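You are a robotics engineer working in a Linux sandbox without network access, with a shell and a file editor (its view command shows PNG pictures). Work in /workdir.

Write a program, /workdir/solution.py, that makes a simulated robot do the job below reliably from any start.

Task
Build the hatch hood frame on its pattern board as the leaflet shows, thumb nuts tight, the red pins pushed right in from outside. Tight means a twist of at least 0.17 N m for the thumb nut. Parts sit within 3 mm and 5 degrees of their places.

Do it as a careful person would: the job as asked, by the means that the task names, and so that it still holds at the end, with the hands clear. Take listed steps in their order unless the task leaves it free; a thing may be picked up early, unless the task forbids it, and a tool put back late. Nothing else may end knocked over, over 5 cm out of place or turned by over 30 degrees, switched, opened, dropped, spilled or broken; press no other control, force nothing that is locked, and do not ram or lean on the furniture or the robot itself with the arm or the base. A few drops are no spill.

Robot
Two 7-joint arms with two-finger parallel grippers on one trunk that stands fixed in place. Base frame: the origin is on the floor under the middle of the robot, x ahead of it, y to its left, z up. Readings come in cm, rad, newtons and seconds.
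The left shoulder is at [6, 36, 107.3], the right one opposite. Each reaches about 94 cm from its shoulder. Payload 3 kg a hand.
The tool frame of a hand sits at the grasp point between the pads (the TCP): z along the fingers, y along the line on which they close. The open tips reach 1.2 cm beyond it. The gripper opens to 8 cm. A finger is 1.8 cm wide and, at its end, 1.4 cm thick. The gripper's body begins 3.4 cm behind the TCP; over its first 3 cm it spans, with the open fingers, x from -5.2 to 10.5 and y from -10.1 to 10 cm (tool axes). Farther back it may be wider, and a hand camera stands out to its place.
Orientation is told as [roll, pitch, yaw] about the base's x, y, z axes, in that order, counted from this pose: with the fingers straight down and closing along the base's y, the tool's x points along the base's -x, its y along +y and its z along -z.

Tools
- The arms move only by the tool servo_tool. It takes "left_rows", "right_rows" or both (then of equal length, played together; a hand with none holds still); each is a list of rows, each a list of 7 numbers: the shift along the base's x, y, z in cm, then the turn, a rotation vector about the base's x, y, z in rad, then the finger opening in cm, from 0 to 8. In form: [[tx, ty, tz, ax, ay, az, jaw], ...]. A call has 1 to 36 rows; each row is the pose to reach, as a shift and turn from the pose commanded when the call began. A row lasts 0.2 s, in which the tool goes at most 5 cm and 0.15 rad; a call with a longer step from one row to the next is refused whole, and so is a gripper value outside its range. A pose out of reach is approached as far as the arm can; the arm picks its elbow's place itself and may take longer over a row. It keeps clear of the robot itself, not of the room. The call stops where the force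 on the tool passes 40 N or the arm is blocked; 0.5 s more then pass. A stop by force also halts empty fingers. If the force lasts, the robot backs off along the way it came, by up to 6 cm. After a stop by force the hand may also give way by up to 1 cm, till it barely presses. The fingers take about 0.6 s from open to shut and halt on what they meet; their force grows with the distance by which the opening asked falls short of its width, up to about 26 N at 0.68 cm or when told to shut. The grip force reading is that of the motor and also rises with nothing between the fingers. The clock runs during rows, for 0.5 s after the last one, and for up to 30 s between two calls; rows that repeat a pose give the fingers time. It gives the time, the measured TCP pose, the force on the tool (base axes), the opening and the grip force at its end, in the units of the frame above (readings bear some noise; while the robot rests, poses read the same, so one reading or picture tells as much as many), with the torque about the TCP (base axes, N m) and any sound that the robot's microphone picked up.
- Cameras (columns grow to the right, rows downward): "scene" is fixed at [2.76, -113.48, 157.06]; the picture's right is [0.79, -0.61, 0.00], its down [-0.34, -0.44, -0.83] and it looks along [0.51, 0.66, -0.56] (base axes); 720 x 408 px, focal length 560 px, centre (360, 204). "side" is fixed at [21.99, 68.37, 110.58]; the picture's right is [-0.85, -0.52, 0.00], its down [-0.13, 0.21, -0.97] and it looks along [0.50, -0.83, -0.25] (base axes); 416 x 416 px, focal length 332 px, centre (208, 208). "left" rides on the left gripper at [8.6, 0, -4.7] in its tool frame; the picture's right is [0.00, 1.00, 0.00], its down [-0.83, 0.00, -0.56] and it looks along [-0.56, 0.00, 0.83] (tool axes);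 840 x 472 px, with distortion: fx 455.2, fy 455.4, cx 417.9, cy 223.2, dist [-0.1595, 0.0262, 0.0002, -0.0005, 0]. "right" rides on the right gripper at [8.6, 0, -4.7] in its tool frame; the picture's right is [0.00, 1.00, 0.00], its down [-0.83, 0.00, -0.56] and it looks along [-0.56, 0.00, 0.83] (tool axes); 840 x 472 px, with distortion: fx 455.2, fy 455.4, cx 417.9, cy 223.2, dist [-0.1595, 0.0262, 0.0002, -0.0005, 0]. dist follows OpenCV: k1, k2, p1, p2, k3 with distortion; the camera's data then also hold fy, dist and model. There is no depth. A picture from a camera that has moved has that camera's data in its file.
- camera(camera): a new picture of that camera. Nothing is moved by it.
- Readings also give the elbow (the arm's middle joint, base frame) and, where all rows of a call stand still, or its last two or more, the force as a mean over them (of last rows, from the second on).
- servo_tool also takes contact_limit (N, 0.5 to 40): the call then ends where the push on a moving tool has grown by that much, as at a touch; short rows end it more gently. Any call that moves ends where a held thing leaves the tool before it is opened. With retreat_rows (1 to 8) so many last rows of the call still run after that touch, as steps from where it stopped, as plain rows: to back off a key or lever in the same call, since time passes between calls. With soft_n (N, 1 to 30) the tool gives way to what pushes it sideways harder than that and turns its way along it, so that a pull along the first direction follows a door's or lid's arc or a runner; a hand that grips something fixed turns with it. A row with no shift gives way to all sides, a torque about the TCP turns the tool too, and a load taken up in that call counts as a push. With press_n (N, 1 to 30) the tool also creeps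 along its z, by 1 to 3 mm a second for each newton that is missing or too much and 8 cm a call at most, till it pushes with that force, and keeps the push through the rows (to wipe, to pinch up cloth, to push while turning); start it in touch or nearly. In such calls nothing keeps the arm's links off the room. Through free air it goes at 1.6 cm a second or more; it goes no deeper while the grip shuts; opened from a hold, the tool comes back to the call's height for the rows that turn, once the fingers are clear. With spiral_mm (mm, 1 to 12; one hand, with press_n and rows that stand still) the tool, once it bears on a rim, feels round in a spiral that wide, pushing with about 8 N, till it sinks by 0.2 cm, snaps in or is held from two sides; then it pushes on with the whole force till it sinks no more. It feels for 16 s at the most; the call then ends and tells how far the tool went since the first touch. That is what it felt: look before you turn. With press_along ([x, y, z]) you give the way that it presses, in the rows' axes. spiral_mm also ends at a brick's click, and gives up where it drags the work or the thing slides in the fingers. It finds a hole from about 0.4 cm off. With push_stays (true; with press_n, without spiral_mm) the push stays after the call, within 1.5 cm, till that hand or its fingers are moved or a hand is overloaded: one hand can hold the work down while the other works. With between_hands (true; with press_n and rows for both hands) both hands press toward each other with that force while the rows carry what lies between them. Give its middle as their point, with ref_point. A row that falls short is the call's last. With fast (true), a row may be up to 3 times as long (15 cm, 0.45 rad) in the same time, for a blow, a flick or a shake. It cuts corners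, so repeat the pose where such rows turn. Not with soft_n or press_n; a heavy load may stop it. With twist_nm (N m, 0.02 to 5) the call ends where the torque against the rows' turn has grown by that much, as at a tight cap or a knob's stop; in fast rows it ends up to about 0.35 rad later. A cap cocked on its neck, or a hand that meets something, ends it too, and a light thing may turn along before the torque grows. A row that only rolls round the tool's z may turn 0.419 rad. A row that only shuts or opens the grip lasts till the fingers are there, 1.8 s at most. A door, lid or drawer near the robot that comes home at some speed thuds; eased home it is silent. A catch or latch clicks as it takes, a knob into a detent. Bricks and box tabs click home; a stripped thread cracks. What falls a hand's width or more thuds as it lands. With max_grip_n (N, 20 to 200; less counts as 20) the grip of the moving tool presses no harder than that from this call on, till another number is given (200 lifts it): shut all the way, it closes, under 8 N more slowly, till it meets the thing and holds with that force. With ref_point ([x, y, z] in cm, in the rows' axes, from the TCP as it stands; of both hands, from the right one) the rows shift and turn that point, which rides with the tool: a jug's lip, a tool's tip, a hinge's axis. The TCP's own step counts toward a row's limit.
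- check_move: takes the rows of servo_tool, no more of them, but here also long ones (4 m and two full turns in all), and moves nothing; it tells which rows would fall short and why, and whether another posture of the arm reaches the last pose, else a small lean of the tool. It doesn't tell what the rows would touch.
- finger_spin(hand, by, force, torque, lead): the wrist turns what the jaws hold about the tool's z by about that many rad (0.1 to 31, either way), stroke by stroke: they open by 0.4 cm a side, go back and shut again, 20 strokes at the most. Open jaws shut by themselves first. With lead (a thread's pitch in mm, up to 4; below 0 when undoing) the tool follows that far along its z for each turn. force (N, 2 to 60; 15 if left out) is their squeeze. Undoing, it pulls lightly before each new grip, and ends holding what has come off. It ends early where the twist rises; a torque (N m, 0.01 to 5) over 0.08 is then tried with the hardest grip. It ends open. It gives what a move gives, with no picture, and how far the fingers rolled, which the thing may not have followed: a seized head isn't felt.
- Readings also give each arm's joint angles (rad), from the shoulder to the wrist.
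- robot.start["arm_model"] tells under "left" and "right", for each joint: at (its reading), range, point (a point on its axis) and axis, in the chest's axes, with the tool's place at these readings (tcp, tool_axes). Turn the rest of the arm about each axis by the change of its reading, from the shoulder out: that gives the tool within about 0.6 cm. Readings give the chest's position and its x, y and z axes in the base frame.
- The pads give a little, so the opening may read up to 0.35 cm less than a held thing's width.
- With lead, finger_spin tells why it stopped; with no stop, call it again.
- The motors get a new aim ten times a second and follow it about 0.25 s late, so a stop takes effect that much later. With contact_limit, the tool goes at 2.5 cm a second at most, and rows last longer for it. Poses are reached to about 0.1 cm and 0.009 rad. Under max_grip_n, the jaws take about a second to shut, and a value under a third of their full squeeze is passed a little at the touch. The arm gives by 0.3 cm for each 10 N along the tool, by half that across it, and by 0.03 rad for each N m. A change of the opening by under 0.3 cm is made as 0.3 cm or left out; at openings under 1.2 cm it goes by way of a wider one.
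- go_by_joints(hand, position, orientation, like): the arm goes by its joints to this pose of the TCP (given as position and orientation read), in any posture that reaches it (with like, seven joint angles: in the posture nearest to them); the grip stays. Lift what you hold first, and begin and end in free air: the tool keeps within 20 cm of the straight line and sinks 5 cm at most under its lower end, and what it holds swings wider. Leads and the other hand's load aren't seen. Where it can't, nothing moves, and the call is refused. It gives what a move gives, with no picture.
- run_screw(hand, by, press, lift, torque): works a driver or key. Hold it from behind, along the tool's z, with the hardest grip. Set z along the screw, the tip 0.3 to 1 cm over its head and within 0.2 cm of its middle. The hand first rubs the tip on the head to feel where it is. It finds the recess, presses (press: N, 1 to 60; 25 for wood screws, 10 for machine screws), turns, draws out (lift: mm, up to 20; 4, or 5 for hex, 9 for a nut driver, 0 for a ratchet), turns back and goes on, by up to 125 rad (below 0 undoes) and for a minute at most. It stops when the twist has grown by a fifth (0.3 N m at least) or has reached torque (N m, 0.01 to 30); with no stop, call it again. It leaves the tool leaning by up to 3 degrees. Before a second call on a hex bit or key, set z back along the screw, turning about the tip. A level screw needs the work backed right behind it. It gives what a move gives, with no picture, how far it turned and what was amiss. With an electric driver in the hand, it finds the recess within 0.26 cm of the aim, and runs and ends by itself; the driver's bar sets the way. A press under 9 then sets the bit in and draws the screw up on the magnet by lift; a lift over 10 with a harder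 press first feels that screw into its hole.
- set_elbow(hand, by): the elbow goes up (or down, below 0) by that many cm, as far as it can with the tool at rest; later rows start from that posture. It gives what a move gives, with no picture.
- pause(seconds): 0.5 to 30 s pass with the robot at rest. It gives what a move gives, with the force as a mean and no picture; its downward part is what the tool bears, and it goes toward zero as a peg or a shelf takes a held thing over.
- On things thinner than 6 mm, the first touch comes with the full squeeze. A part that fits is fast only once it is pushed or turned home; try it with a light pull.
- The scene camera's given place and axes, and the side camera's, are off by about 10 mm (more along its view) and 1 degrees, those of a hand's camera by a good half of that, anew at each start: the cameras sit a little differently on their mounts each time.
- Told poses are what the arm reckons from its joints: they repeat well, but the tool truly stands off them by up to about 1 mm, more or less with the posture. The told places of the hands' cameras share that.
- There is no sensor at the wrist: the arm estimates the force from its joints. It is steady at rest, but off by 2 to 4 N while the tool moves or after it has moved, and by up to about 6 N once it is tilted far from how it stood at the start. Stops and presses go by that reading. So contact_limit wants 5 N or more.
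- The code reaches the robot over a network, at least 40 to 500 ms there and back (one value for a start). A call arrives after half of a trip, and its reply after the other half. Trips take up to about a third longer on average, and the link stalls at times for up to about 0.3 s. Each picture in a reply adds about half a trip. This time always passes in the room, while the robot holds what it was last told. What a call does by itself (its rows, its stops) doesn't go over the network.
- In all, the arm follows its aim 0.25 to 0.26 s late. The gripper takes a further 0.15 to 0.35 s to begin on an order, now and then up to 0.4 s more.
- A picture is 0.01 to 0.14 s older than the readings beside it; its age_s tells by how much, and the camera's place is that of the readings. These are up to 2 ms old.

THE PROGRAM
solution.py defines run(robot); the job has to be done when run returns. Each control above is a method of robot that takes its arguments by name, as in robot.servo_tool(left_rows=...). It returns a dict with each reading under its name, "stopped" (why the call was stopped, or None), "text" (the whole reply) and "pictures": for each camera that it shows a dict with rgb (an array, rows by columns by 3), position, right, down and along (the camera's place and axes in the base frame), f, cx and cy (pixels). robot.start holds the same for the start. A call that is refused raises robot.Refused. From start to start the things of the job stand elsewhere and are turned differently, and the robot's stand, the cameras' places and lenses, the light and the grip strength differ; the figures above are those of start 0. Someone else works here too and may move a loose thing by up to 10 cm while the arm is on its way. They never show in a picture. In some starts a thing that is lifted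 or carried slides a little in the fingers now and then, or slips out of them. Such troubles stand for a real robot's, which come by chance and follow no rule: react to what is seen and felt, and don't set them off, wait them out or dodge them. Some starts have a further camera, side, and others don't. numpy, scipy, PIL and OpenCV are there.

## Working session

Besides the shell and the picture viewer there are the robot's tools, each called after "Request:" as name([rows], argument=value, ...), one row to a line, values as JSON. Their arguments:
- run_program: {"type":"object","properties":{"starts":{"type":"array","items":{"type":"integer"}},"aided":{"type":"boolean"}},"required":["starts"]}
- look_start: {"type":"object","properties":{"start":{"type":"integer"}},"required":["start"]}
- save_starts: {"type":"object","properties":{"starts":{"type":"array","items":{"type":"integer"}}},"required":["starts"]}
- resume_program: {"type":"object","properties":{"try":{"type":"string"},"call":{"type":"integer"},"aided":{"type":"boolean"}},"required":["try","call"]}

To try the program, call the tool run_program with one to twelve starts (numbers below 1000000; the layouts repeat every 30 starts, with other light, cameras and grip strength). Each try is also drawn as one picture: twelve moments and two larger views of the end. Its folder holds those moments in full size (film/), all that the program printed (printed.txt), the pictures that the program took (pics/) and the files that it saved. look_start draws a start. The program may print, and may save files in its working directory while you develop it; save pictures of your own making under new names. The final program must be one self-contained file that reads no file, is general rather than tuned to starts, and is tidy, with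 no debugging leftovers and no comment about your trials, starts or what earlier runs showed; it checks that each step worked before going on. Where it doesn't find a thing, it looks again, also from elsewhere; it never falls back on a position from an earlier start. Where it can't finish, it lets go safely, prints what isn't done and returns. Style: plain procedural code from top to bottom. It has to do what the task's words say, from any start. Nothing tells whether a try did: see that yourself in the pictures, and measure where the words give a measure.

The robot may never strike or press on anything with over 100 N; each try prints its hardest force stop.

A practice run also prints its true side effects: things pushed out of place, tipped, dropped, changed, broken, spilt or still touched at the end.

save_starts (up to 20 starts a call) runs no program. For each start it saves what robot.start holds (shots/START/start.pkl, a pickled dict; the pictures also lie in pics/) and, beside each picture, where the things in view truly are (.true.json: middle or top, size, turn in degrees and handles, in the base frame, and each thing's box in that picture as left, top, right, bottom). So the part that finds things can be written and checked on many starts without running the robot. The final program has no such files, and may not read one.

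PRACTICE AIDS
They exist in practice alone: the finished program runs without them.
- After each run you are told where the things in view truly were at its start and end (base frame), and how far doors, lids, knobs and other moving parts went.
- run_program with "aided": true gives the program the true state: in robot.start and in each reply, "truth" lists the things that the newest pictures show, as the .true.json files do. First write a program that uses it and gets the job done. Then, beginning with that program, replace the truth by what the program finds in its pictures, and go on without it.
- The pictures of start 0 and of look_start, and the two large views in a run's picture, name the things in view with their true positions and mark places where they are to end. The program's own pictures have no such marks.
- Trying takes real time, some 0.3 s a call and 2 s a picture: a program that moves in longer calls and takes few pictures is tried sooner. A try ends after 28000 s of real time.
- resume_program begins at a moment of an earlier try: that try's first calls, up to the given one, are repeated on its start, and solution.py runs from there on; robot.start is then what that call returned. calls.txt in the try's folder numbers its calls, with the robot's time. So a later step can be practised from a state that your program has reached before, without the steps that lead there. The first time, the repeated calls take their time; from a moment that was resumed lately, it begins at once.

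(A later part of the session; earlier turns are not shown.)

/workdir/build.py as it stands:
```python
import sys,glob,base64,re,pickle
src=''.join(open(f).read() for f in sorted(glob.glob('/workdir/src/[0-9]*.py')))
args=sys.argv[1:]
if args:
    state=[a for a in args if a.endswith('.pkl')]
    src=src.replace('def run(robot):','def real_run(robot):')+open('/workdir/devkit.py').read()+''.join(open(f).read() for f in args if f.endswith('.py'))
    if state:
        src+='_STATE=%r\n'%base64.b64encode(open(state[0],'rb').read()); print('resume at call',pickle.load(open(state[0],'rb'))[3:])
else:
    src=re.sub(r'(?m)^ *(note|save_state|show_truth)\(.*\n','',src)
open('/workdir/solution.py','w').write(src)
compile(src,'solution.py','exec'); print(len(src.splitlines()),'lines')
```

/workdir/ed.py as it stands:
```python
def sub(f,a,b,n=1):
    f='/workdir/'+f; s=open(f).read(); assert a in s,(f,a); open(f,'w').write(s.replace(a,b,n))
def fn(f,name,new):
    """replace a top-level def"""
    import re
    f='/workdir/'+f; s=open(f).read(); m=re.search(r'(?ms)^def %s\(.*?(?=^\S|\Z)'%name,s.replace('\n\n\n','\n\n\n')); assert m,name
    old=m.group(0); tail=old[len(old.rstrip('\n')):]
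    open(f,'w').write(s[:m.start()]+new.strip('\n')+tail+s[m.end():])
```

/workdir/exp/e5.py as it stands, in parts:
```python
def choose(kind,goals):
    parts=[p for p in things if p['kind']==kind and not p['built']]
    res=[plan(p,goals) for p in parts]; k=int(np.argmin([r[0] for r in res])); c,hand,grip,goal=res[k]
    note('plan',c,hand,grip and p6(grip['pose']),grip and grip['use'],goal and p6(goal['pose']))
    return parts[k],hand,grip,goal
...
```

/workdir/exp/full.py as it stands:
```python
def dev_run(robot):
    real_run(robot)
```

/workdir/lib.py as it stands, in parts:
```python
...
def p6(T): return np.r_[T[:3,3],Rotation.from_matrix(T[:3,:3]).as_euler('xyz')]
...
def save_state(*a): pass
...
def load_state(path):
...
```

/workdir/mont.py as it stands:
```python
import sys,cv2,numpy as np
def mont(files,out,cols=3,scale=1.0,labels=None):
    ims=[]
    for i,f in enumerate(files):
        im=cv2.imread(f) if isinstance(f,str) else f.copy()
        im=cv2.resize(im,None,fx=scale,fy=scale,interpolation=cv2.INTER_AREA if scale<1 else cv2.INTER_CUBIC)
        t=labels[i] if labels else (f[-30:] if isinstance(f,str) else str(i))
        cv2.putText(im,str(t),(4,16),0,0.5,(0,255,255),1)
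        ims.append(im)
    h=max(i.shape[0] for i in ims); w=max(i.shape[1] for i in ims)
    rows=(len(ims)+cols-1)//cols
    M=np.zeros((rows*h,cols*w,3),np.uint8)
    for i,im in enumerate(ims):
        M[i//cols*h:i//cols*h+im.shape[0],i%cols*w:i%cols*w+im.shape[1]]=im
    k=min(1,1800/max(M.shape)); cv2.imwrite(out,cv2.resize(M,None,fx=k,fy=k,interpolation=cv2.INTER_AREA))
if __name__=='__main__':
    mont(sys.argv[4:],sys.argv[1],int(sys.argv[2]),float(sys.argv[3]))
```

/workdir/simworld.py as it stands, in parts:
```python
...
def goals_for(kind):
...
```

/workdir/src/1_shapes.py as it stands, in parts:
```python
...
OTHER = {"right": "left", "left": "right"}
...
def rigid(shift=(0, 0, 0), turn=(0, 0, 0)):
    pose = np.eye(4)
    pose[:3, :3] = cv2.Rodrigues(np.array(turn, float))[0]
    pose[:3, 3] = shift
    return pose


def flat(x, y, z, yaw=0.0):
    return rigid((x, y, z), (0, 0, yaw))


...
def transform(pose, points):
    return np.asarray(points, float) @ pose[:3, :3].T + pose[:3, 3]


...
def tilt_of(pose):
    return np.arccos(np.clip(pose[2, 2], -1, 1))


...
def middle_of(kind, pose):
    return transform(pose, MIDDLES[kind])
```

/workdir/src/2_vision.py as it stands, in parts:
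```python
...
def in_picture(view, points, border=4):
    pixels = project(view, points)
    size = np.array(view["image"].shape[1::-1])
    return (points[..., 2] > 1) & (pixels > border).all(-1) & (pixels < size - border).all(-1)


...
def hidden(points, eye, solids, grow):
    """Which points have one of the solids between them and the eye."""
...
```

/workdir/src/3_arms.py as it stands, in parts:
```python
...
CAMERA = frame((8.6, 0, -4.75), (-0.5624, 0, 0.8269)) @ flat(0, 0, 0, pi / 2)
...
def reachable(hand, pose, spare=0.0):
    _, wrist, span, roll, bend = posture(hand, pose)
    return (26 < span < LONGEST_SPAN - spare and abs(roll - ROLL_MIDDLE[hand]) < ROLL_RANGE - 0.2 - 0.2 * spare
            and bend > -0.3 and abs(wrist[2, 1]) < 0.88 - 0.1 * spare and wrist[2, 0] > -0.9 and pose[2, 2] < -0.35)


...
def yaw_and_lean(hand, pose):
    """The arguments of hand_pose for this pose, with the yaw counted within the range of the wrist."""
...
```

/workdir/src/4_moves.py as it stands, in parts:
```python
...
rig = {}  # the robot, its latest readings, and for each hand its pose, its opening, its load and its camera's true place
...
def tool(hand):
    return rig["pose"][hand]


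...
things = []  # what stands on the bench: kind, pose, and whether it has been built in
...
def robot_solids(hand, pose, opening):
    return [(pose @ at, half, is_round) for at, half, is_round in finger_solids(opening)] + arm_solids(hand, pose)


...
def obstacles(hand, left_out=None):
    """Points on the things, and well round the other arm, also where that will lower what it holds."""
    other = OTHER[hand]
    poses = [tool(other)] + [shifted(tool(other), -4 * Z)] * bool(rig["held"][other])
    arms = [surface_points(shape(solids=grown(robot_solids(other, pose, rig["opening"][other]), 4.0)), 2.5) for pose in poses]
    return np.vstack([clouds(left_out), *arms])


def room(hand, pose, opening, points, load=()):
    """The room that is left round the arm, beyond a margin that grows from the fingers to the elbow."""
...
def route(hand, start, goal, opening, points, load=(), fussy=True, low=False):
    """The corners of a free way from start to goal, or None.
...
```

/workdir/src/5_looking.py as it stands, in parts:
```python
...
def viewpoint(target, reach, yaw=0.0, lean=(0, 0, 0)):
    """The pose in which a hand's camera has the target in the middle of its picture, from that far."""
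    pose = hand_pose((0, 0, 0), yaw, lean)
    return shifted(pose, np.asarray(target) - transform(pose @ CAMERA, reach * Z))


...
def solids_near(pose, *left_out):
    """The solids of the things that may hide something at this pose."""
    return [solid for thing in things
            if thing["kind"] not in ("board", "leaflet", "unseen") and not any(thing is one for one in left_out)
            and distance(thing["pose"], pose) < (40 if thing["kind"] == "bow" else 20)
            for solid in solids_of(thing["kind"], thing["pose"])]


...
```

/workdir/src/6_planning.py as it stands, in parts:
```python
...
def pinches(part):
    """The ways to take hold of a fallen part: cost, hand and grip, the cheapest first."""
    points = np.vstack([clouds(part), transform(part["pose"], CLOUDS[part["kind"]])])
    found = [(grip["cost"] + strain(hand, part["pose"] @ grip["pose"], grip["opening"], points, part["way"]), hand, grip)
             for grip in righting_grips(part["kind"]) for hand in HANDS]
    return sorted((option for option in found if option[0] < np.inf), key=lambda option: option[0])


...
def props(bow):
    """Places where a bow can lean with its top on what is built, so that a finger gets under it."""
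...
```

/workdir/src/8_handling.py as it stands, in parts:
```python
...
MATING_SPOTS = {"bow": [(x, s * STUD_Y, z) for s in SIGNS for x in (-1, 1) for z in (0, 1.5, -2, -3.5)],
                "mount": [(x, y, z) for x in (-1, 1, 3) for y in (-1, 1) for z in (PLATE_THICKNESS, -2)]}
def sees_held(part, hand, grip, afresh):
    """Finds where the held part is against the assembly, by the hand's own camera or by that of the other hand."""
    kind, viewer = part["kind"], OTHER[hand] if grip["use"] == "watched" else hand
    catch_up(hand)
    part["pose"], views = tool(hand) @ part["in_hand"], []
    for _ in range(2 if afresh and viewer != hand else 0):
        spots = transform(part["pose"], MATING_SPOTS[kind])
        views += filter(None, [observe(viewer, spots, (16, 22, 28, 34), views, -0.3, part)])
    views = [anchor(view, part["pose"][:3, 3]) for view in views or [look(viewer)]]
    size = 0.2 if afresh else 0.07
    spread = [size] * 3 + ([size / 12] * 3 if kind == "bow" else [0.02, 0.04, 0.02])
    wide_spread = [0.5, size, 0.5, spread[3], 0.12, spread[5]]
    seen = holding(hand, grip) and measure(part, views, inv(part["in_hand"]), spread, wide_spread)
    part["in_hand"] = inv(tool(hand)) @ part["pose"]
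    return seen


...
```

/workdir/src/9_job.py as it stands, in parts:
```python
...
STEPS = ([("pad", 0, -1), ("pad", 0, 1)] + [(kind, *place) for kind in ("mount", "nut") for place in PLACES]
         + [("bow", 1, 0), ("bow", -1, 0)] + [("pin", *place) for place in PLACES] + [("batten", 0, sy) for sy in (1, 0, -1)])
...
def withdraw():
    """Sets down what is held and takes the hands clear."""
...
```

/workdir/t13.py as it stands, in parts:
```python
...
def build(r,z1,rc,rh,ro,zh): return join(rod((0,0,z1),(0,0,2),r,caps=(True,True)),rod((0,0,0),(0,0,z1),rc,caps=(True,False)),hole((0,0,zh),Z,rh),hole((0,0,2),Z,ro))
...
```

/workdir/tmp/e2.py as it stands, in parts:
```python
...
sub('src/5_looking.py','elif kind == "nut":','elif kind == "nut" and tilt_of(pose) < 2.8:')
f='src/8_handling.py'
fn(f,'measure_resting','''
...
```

View /workdir/runs/028_start22/film.png

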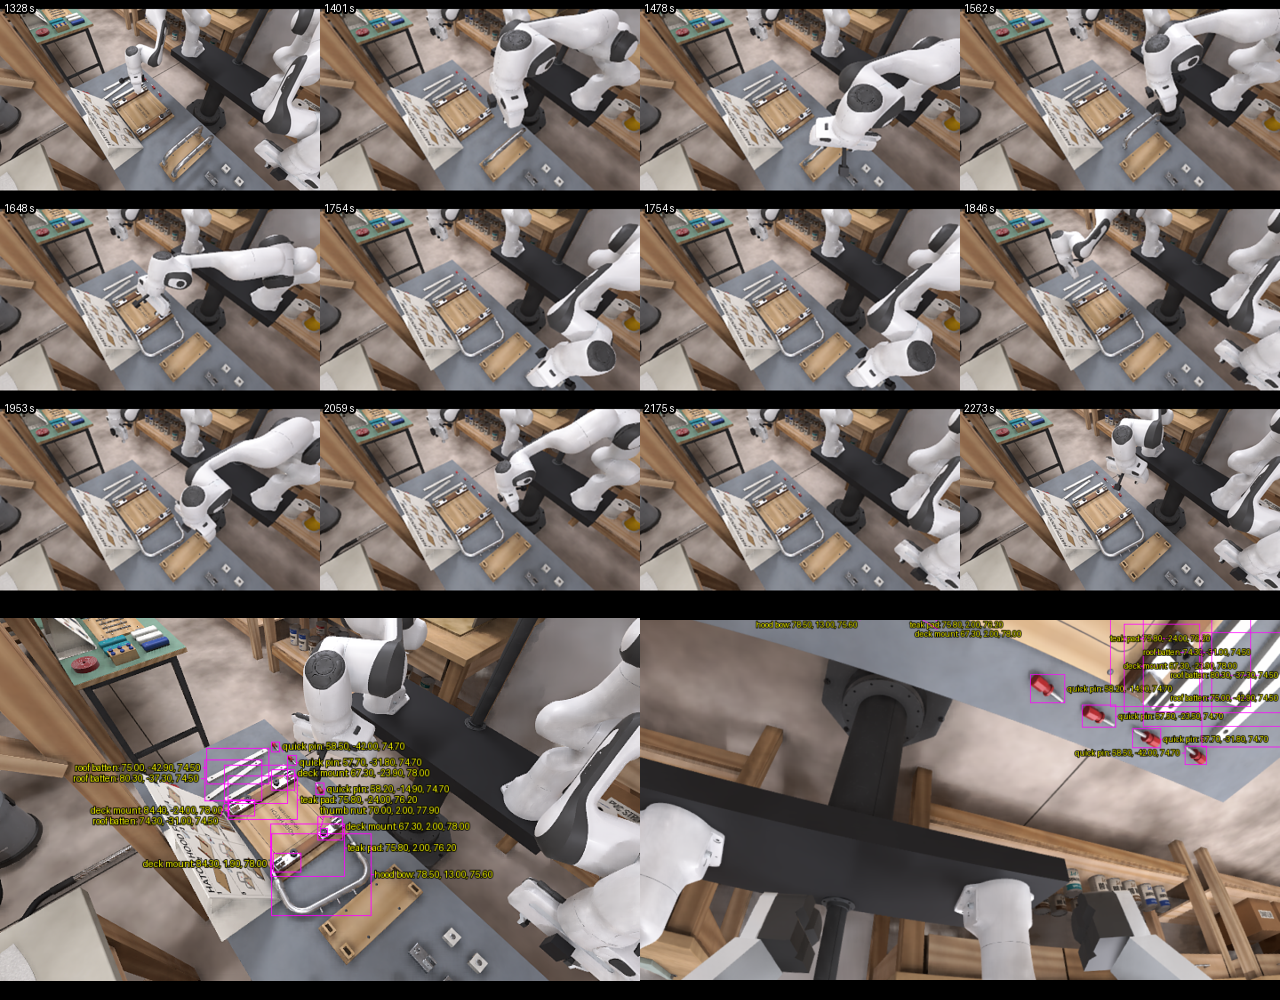

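```bash
cd /workdir && export OMP_NUM_THREADS=1 OPENBLAS_NUM_THREADS=1 && cat > t45.py <<'E'
from lib import *
import time
load_state('028_start22/t1716')
bows=[t for t in things if t['kind']=='bow']
for b in bows: print(p6(b['pose']),middle_of('bow',b['pose']))
part=[b for b in bows if tilt_of(b['pose'])>0.5][0]
print(len(pinches(part)))
things[:]=[t for t in things if t['kind']!='bow' or t is part]
P=pinches(part); print(len(P))
for c,h,g in P[:5]: print(c,h,p6(part['pose']@g['pose']))
print(len(list(props(part))))
t=time.time(); ch=choose([part],goals_for(*STEPS[10]),[]); print(time.time()-t, ch and (ch[1],ch[2]['use'],p6(ch[3]['pose'])))
E
python t45.py
```

```text
[76.792  4.474 76.257 -2.943  1.504 -1.565] [78.95  15.483 75.525]
[74.076 24.854 74.889  0.     0.     1.563] [74.076 24.854 86.13 ]
0
11
2.628687998607804 left [82.32  18.639 75.814 -3.127 -0.101 -0.194]
2.654471123834532 left [82.28  18.647 75.808  3.127  0.184  2.946]
2.6629146539034414 left [82.328 18.637 75.815  3.127  0.084  2.948]
2.6643449908179733 left [82.272 18.648 75.807 -3.127 -0.201 -0.195]
2.719150159077593 left [82.224 18.658 75.794 -3.127 -0.301 -0.197]
13
15.729085922241211 ('left', 'right', array([66.044, 15.025, 74.997,  0.   ,  1.14 , -1.97 ]))
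```

```bash
cd /workdir && cat > exp/c_prop.py <<'E'
def dev_run(robot):
    load_state(robot)
    things[:]=[t for t in things if t['kind']!='bow' or tilt_of(t['pose'])>0.5]
    build(*STEPS[10]); save_state('s11')
    withdraw()
E
python build.py exp/c_prop.py runs/028_start22/t1716.pkl
```

```text
resume at call (673,)
2155 lines
```

Request:
resume_program(try="028_start22", call=673, aided=true)

```text
start 22: the program ran to its end; ended at 2393 s after 152 calls; force stops 0; side effects: hood bow0 on the floor; picture: runs/029_start22/film.png
truly, at the start (base frame, cm): teak pad middle [74.0, 11.3, 75.0], turned -84.0 degrees; teak pad middle [73.0, 19.2, 75.0], turned -89.0 degrees; deck mount middle [71.9, -50.1, 75.6], turned -103.0 degrees; quick pin middle [58.2, -14.9, 74.7], turned 165.0 degrees; deck mount middle [53.8, -39.6, 75.6], turned -178.0 degrees; quick pin middle [57.5, -23.5, 74.7], turned 175.0 degrees; deck mount middle [86.0, -53.4, 75.6], turned -14.0 degrees; quick pin middle [57.7, -31.8, 74.7], turned 176.0 degrees; deck mount middle [57.3, -51.7, 75.6], turned -156.0 degrees; quick pin middle [58.5, -42.0, 74.7], turned 171.0 degrees; hood bow middle [74.0, 32.1, 83.6], turned 0.0 degrees; hood bow middle [74.0, 24.9, 83.6], turned 0.0 degrees; roof batten middle [74.3, -31.0, 74.5], turned -90.0 degrees; roof batten middle [80.3, -37.3, 74.5], turned -81.0 degrees; roof batten middle [75.0, -42.9, 74.5], turned -91.0 degrees; thumb nut middle [55.7, 16.6, 75.0], turned -4.0 degrees
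truly, at the end (base frame, cm): teak pad middle [75.8, -24.0, 76.2], turned -90.0 degrees; teak pad middle [75.8, 2.0, 76.2], turned 90.0 degrees; deck mount middle [84.4, -24.0, 78.0], turned -90.0 degrees; quick pin middle [58.2, -14.9, 74.7], turned 165.0 degrees; deck mount middle [84.3, 1.9, 78.0], turned -90.0 degrees; quick pin middle [57.5, -23.5, 74.7], turned 175.0 degrees; deck mount middle [67.3, -23.9, 78.0], turned 90.0 degrees; quick pin middle [57.7, -31.8, 74.7], turned 176.0 degrees; deck mount middle [67.3, 2.0, 78.0], turned 90.0 degrees; quick pin middle [58.5, -42.0, 74.7], turned 171.0 degrees; hood bow middle [36.3, 27.4, 1.3], turned -44.0 degrees; hood bow middle [86.8, -11.0, 85.7], turned -90.0 degrees; roof batten middle [74.3, -31.0, 74.5], turned -90.0 degrees; roof batten middle [80.3, -37.3, 74.5], turned -81.0 degrees; roof batten middle [75.0, -42.9, 74.5], turned -91.0 degrees; thumb nut middle [70.0, 2.0, 77.9], turned -29.0 degrees
Trying again, as the bow has slipped.
Trying again, as the bow has slipped.
Trying again, as the bow has slipped.
```

```bash
cd /workdir; grep -vE '!!|cand|anchor' runs/029_start22/notes.txt | cut -c1-230
```

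```text
 675   1717 p2 =====plan bow 1 0 left right [-0.497 -2.706 14.961 -1.492  0.007 -1.658] from [76.792  4.474 76.257 -2.943  1.504 -1.565] to [66.044 15.025 74.997  0.     1.14  -1.97 ] True
 677   1731 p3 measure bow 0.543 197 [-0.081  0.022 -0.116  0.001 -0.     0.   ] near 0.54 far 0.54 colour 1.00
 679   1735 p3 feel False -0.042 [-2.  -2.   0.9]
 680   1737 p3 shut 2.16 41.3 [-2.  -1.6  1.2]
 684   1750 p3 feel False 0.014 [-0.7 -2.9 -2.5]
 695   1800 p7 found bow 0.454 [66.032 15.074 75.111 -0.001  1.169 -1.976]
 695   1800 p7 =====plan bow 1 0 right watched [ 0.     2.75  15.    -2.642  0.    -1.571] from [66.032 15.074 75.013 -0.001  1.169 -1.976] to [ 86.904 -11.126  76.989   0.      0.     -0.009] False
 699   1842 p8 measure bow 0.53 347 [ 0.082 -0.046  0.11  -0.    -0.009  0.003] near 0.53 far 0.53 colour 1.00
 701   1846 p8 feel False 0.026 [ 0.9 -2.3 -0.9]
 702   1848 p8 shut 2.13 41.0 [ 0.9 -1.5 -0.9]
 705   1858 p9 measure bow 0.0 0 [ 0.  0.  0. -0.  0.  0.] near 0.00 far 0.00 colour 1.00
 706   1858 p10 measure bow 0.0 0 [ 0.  0.  0.  0.  0. -0.] near 0.00 far 0.00 colour 1.00
 706   1858 p10 TROUBLE the bow has slipped
 706   1858 p10 truth [36.3, 27.4, 1.3]/-44.0 [86.9, -11.0, 90.3]/89.0
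 706   1858 p10 STATE t1857
 709   1871 p10 feel False 0.236 [ 0.9 -2.2  2.7]
 721   1934 p14 found bow 0.456 [66.119 15.051 75.119 -0.002  1.17  -1.978]
 721   1934 p14 =====plan bow 1 0 right watched [ 0.     2.75  15.    -2.642  0.    -1.571] from [66.119 15.051 75.02  -0.002  1.17  -1.978] to [ 86.904 -11.126  76.989   0.      0.     -0.009] False
 725   1976 p15 measure bow 0.506 345 [ 0.093 -0.043  0.127  0.    -0.009  0.003] near 0.51 far 0.51 colour 1.00
 727   1980 p15 feel False -0.057 [-0.3 -2.  -1.8]
 728   1982 p15 shut 2.16 41.3 [-1.3 -2.3 -0.4]
 731   1992 p16 measure bow 0.0 0 [ 0.  0.  0. -0.  0.  0.] near 0.00 far 0.00 colour 1.00
 732   1992 p17 measure bow 0.0 0 [ 0.  0.  0.  0.  0. -0.] near 0.00 far 0.00 colour 1.00
 732   1992 p17 TROUBLE the bow has slipped
 732   1992 p17 truth [36.3, 27.4, 1.3]/-44.0 [86.9, -11.0, 90.4]/89.0
 732   1992 p17 STATE t1991
 735   2004 p17 feel False 0.21 [2.1 0.3 1.9]
 747   2064 p21 found bow 0.448 [66.169 15.048 75.154 -0.002  1.174 -1.978]
 747   2064 p21 =====plan bow 1 0 right watched [ 0.     2.75  15.    -2.642  0.    -1.571] from [66.169 15.048 75.022 -0.002  1.174 -1.978] to [ 86.904 -11.126  76.989   0.      0.     -0.009] False
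 751   2106 p22 measure bow 0.512 342 [ 0.053 -0.017  0.163  0.002 -0.011  0.004] near 0.51 far 0.42 colour 1.00
 753   2110 p22 feel False -0.028 [ 0.8 -1.4  0.9]
 754   2111 p22 shut 2.16 41.1 [ 0.2 -1.1 -0.4]
 757   2121 p23 measure bow 0.0 0 [ 0.  0.  0. -0.  0.  0.] near 0.00 far 0.00 colour 1.00
 758   2121 p24 measure bow 0.0 0 [ 0.  0.  0.  0.  0. -0.] near 0.00 far 0.00 colour 1.00
 758   2121 p24 TROUBLE the bow has slipped
 758   2121 p24 truth [36.3, 27.4, 1.3]/-44.0 [87.0, -11.1, 90.5]/89.0
 758   2121 p24 STATE t2121
 761   2134 p24 feel True 0.169 [-0.5 -2.1 -1.8]
 762   2136 p24 feel False 0.159 [-0.5 -1.2  2. ]
 773   2194 p28 found bow 0.446 [66.204 14.999 75.124  0.005  1.172 -1.976]
 773   2194 p28 =====plan bow 1 0 left right [ 0.    -2.75  15.     2.088 -0.064  1.683] from [66.204 14.999 75.038  0.005  1.172 -1.976] to [68.037 14.011 74.089  0.     0.    -1.578] True
 777   2235 p29 measure bow 0.56 273 [ 0.023  0.001  0.106  0.001 -0.003  0.   ] near 0.56 far 0.56 colour 1.00
 779   2239 p29 feel False -0.026 [ 0.2 -1.3  1. ]
 780   2241 p29 shut 2.16 40.9 [ 0.3 -1.3  0.9]
 783   2250 p29 feel False 0.021 [-0.8 -2.8 -1.8]
 795   2298 p33 found bow 0.493 [67.96  13.861 74.029 -0.008  0.002 -1.582]
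 795   2298 p33 =====plan bow 1 0 right watched [ 0.     2.75  15.    -2.742  0.     1.571] from [68.053 13.838 74.089  0.     0.    -1.582] to [ 86.904 -11.126  76.989   0.      0.      3.132] False
 798   2339 p34 measure bow 0.493 324 [0.097 0.068 0.023 0.    0.    0.001] near 0.49 far 0.50 colour 1.00
 800   2343 p34 feel False -0.038 [ 0.9 -0.3 -0.2]
 801   2345 p34 shut 2.16 40.8 [ 1.  -0.4  0. ]
 807   2360 p36 measure bow 0.547 1156 [-0.017 -0.047 -0.03   0.007 -0.014 -0.007] near 0.55 far 0.55 colour 1.00
 807   2360 p36 align [-0.017 -0.047 -1.47 ] [ 0.007 -0.014  0.007]
 809   2362 p37 measure bow 0.543 648 [ 0.114  0.01  -0.002 -0.001 -0.003  0.002] near 0.54 far 0.54 colour 1.00
 809   2362 p37 align [0.115 0.009 0.002] [-0.001 -0.003 -0.002]
 811   2364 p38 measure bow 0.52 648 [-0.023 -0.108  0.039 -0.006  0.     0.001] near 0.52 far 0.52 colour 1.00
 811   2364 p38 align [-0.024 -0.108 -0.039] [-0.006  0.    -0.001]
 813   2366 p39 measure bow 0.545 646 [-0.002  0.065  0.003  0.001  0.     0.001] near 0.54 far 0.55 colour 1.00
 813   2366 p39 align [-0.002  0.065 -0.003] [ 0.001  0.    -0.001]
 815   2368 p40 measure bow 0.534 646 [-0.029 -0.042  0.007  0.001 -0.    -0.   ] near 0.53 far 0.53 colour 1.00
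 815   2368 p40 align [-0.029 -0.042 -0.007] [ 0.001 -0.     0.   ]
 816   2372 p40 feel False 0.308 [1.5 0.9 2.6]
 817   2373 p40 pushed 0.158
 818   2373 p41 measure bow 0.527 518 [ 0.007 -0.044 -0.032 -0.002  0.001 -0.   ] near 0.53 far 0.53 colour 1.00
 818   2373 p41 seated [ 0.004 -0.048 -0.125] [-0.001  0.001  0.   ]
 824   2386 p43 measure bow 0.578 1219 [-0.02   0.062 -0.045 -0.002  0.002 -0.003] near 0.58 far 0.58 colour 1.00
 824   2386 p43 built bow True [-0.016  0.014 -0.08 ] [-0.003  0.003  0.003]
 824   2386 p43 truth [36.3, 27.4, 1.3]/-44.0 [86.8, -11.0, 85.7]/-90.0
 824   2386 p43 STATE s11
 825   2392 p43 cpu {'OPENBLAS_NUM_THREADS': '1', 'OMP_NUM_THREADS': '1'} 2 349.473 MB 150
```

View /workdir/runs/029_start22/film.png

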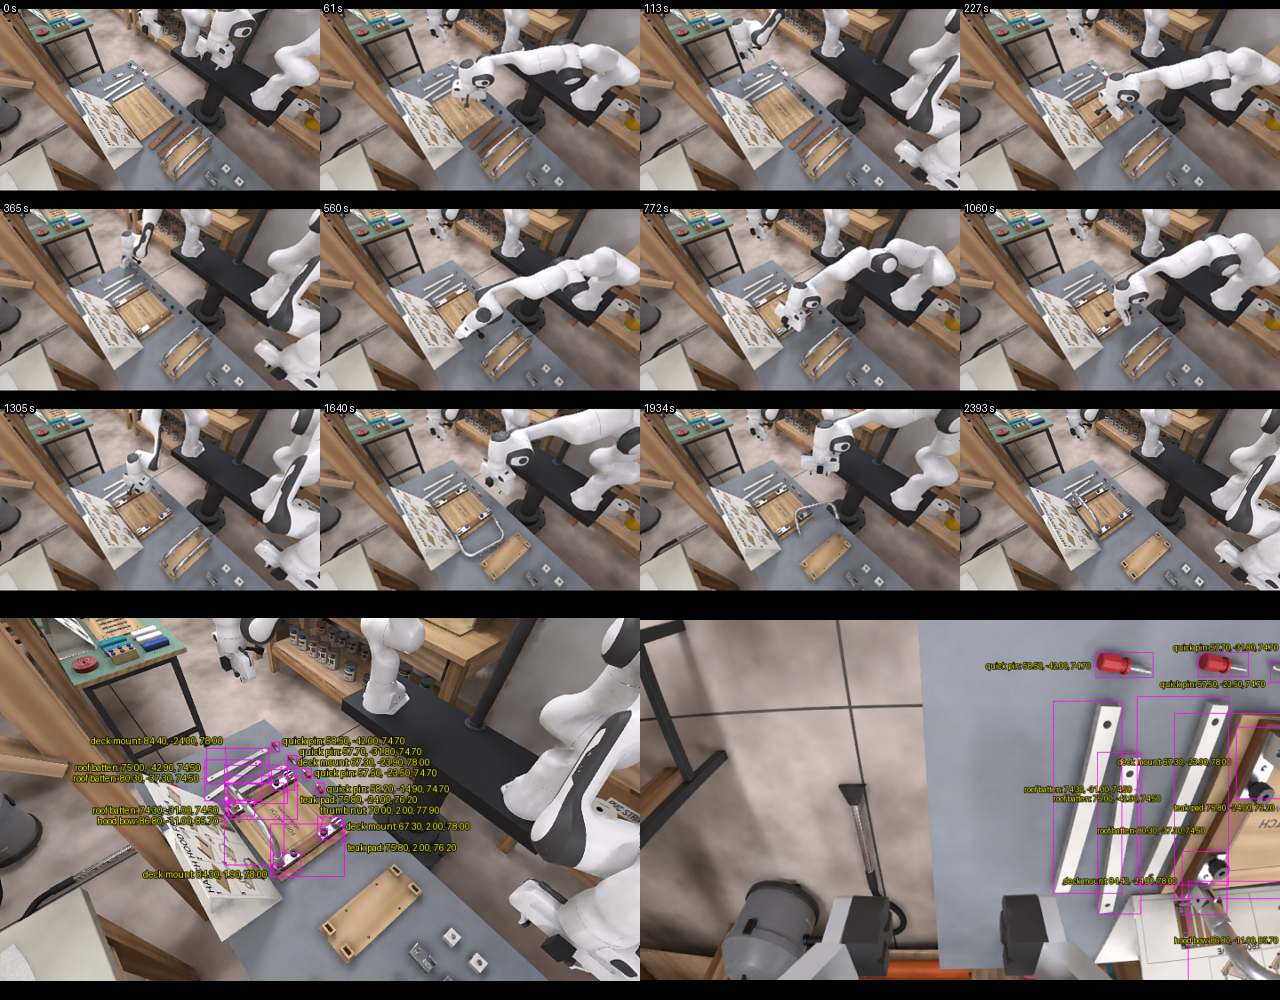

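```bash
cd /workdir && export OMP_NUM_THREADS=1 OPENBLAS_NUM_THREADS=1 && cat > t46.py <<'E'
from lib import *
import time
load_state('029_start22/t1857')
part=rig['held']['right']; print(p6(part['pose']),p6(tool('right')),p6(tool('left')))
hand='left'; spots=transform(part['pose'],MATING_SPOTS['bow']); earlier=[]; steep=-0.3; reaches=(16,22,28,34); left_out=[part]
target, points = spots.mean(0), obstacles(hand)
blockers = solids_near(rigid(target), *left_out) + robot_solids(OTHER[hand], tool(OTHER[hand]), rig["opening"][OTHER[hand]])
present_yaw, options = yaw_and_lean(hand, tool(hand))[0], []
for reach, yaw, tilt in itertools.product(reaches, np.arange(-8, 8) * pi / 8, (-0.5, -0.25, 0.0, 0.25, 0.45)):
    pose = viewpoint(target, reach, yaw, transform(flat(0, 0, 0, yaw), tilt * Y))
    if reachable(hand, pose, 1.0):
        eye = pose @ CAMERA
        r=room(hand,pose,8.0,points)
        covered = hidden(spots, eye[:3, 3], blockers + robot_solids(hand, pose, 8.0)[:6], 0.3)
        share = np.mean(in_picture(rig["view"][hand], transform(inv(eye), spots), 30) & ~covered)
        if r>0: print(reach,round(yaw,2),tilt,'room %.2f share %.2f'%(r,share),pose[:3,3], route(hand,tool(hand),pose,8.0,points,fussy=False) is not None)
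E
python t46.py
```

```text
[ 86.904 -11.126  81.789  -0.      0.     -0.009] [86.929 -8.376 96.789 -2.642  0.    -1.58 ] [59.994 57.566 99.038  3.137 -0.001 -3.141]
```

```bash
cd /workdir && export OMP_NUM_THREADS=1 OPENBLAS_NUM_THREADS=1 && sed -i 's/reaches=(16,22,28,34)/reaches=(16,22,28,34,40,46)/; s/if r>0: print/if r>-1.5: print/' t46.py && python t46.py; grep -h "=====plan bow" runs/020_*/notes.txt runs/016_*/notes.txt | grep False | awk '{print $8,$9,$10,$11,$12,$13,$14,$15,$16,$17, $5}' | sort | uniq -c
```

```text
[ 86.904 -11.126  81.789  -0.      0.     -0.009] [86.929 -8.376 96.789 -2.642  0.    -1.58 ] [59.994 57.566 99.038  3.137 -0.001 -3.141]
40 -1.18 -0.5 room 1.70 share 0.50 [77.041 12.686 98.985] True
46 -1.18 -0.5 room 1.70 share 0.50 [ 74.997  17.62  101.721] True
46 -1.18 -0.25 room -0.09 share 0.50 [ 77.349  11.942 108.768] True
46 -0.79 -0.5 room 1.70 share 0.50 [ 64.903  10.875 101.721] True
      3 left watched [ 0. 0. 15. -3.142 0. -1.571] from bow
     10 left watched [ 0. 0. 15. 3.142 0. 1.571] from bow
      8 right watched [ 0. -2.75 15. -2.742 0. -1.571] from bow
      1 right watched [ 0. 2.75 15. -2.637 -0.132 -1.643] from bow
      2 right watched [ 0. 2.75 15. -2.742 0. 1.571] from bow
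```

```bash
cd /workdir && python - <<'E'
from ed import *
sub('src/8_handling.py','(16, 22, 28, 34), views, -0.3','(16, 22, 28, 34, 40), views, -0.3')
E
cp -r src tmp/src_030 && python build.py exp/full.py
```

```text
2151 lines
```

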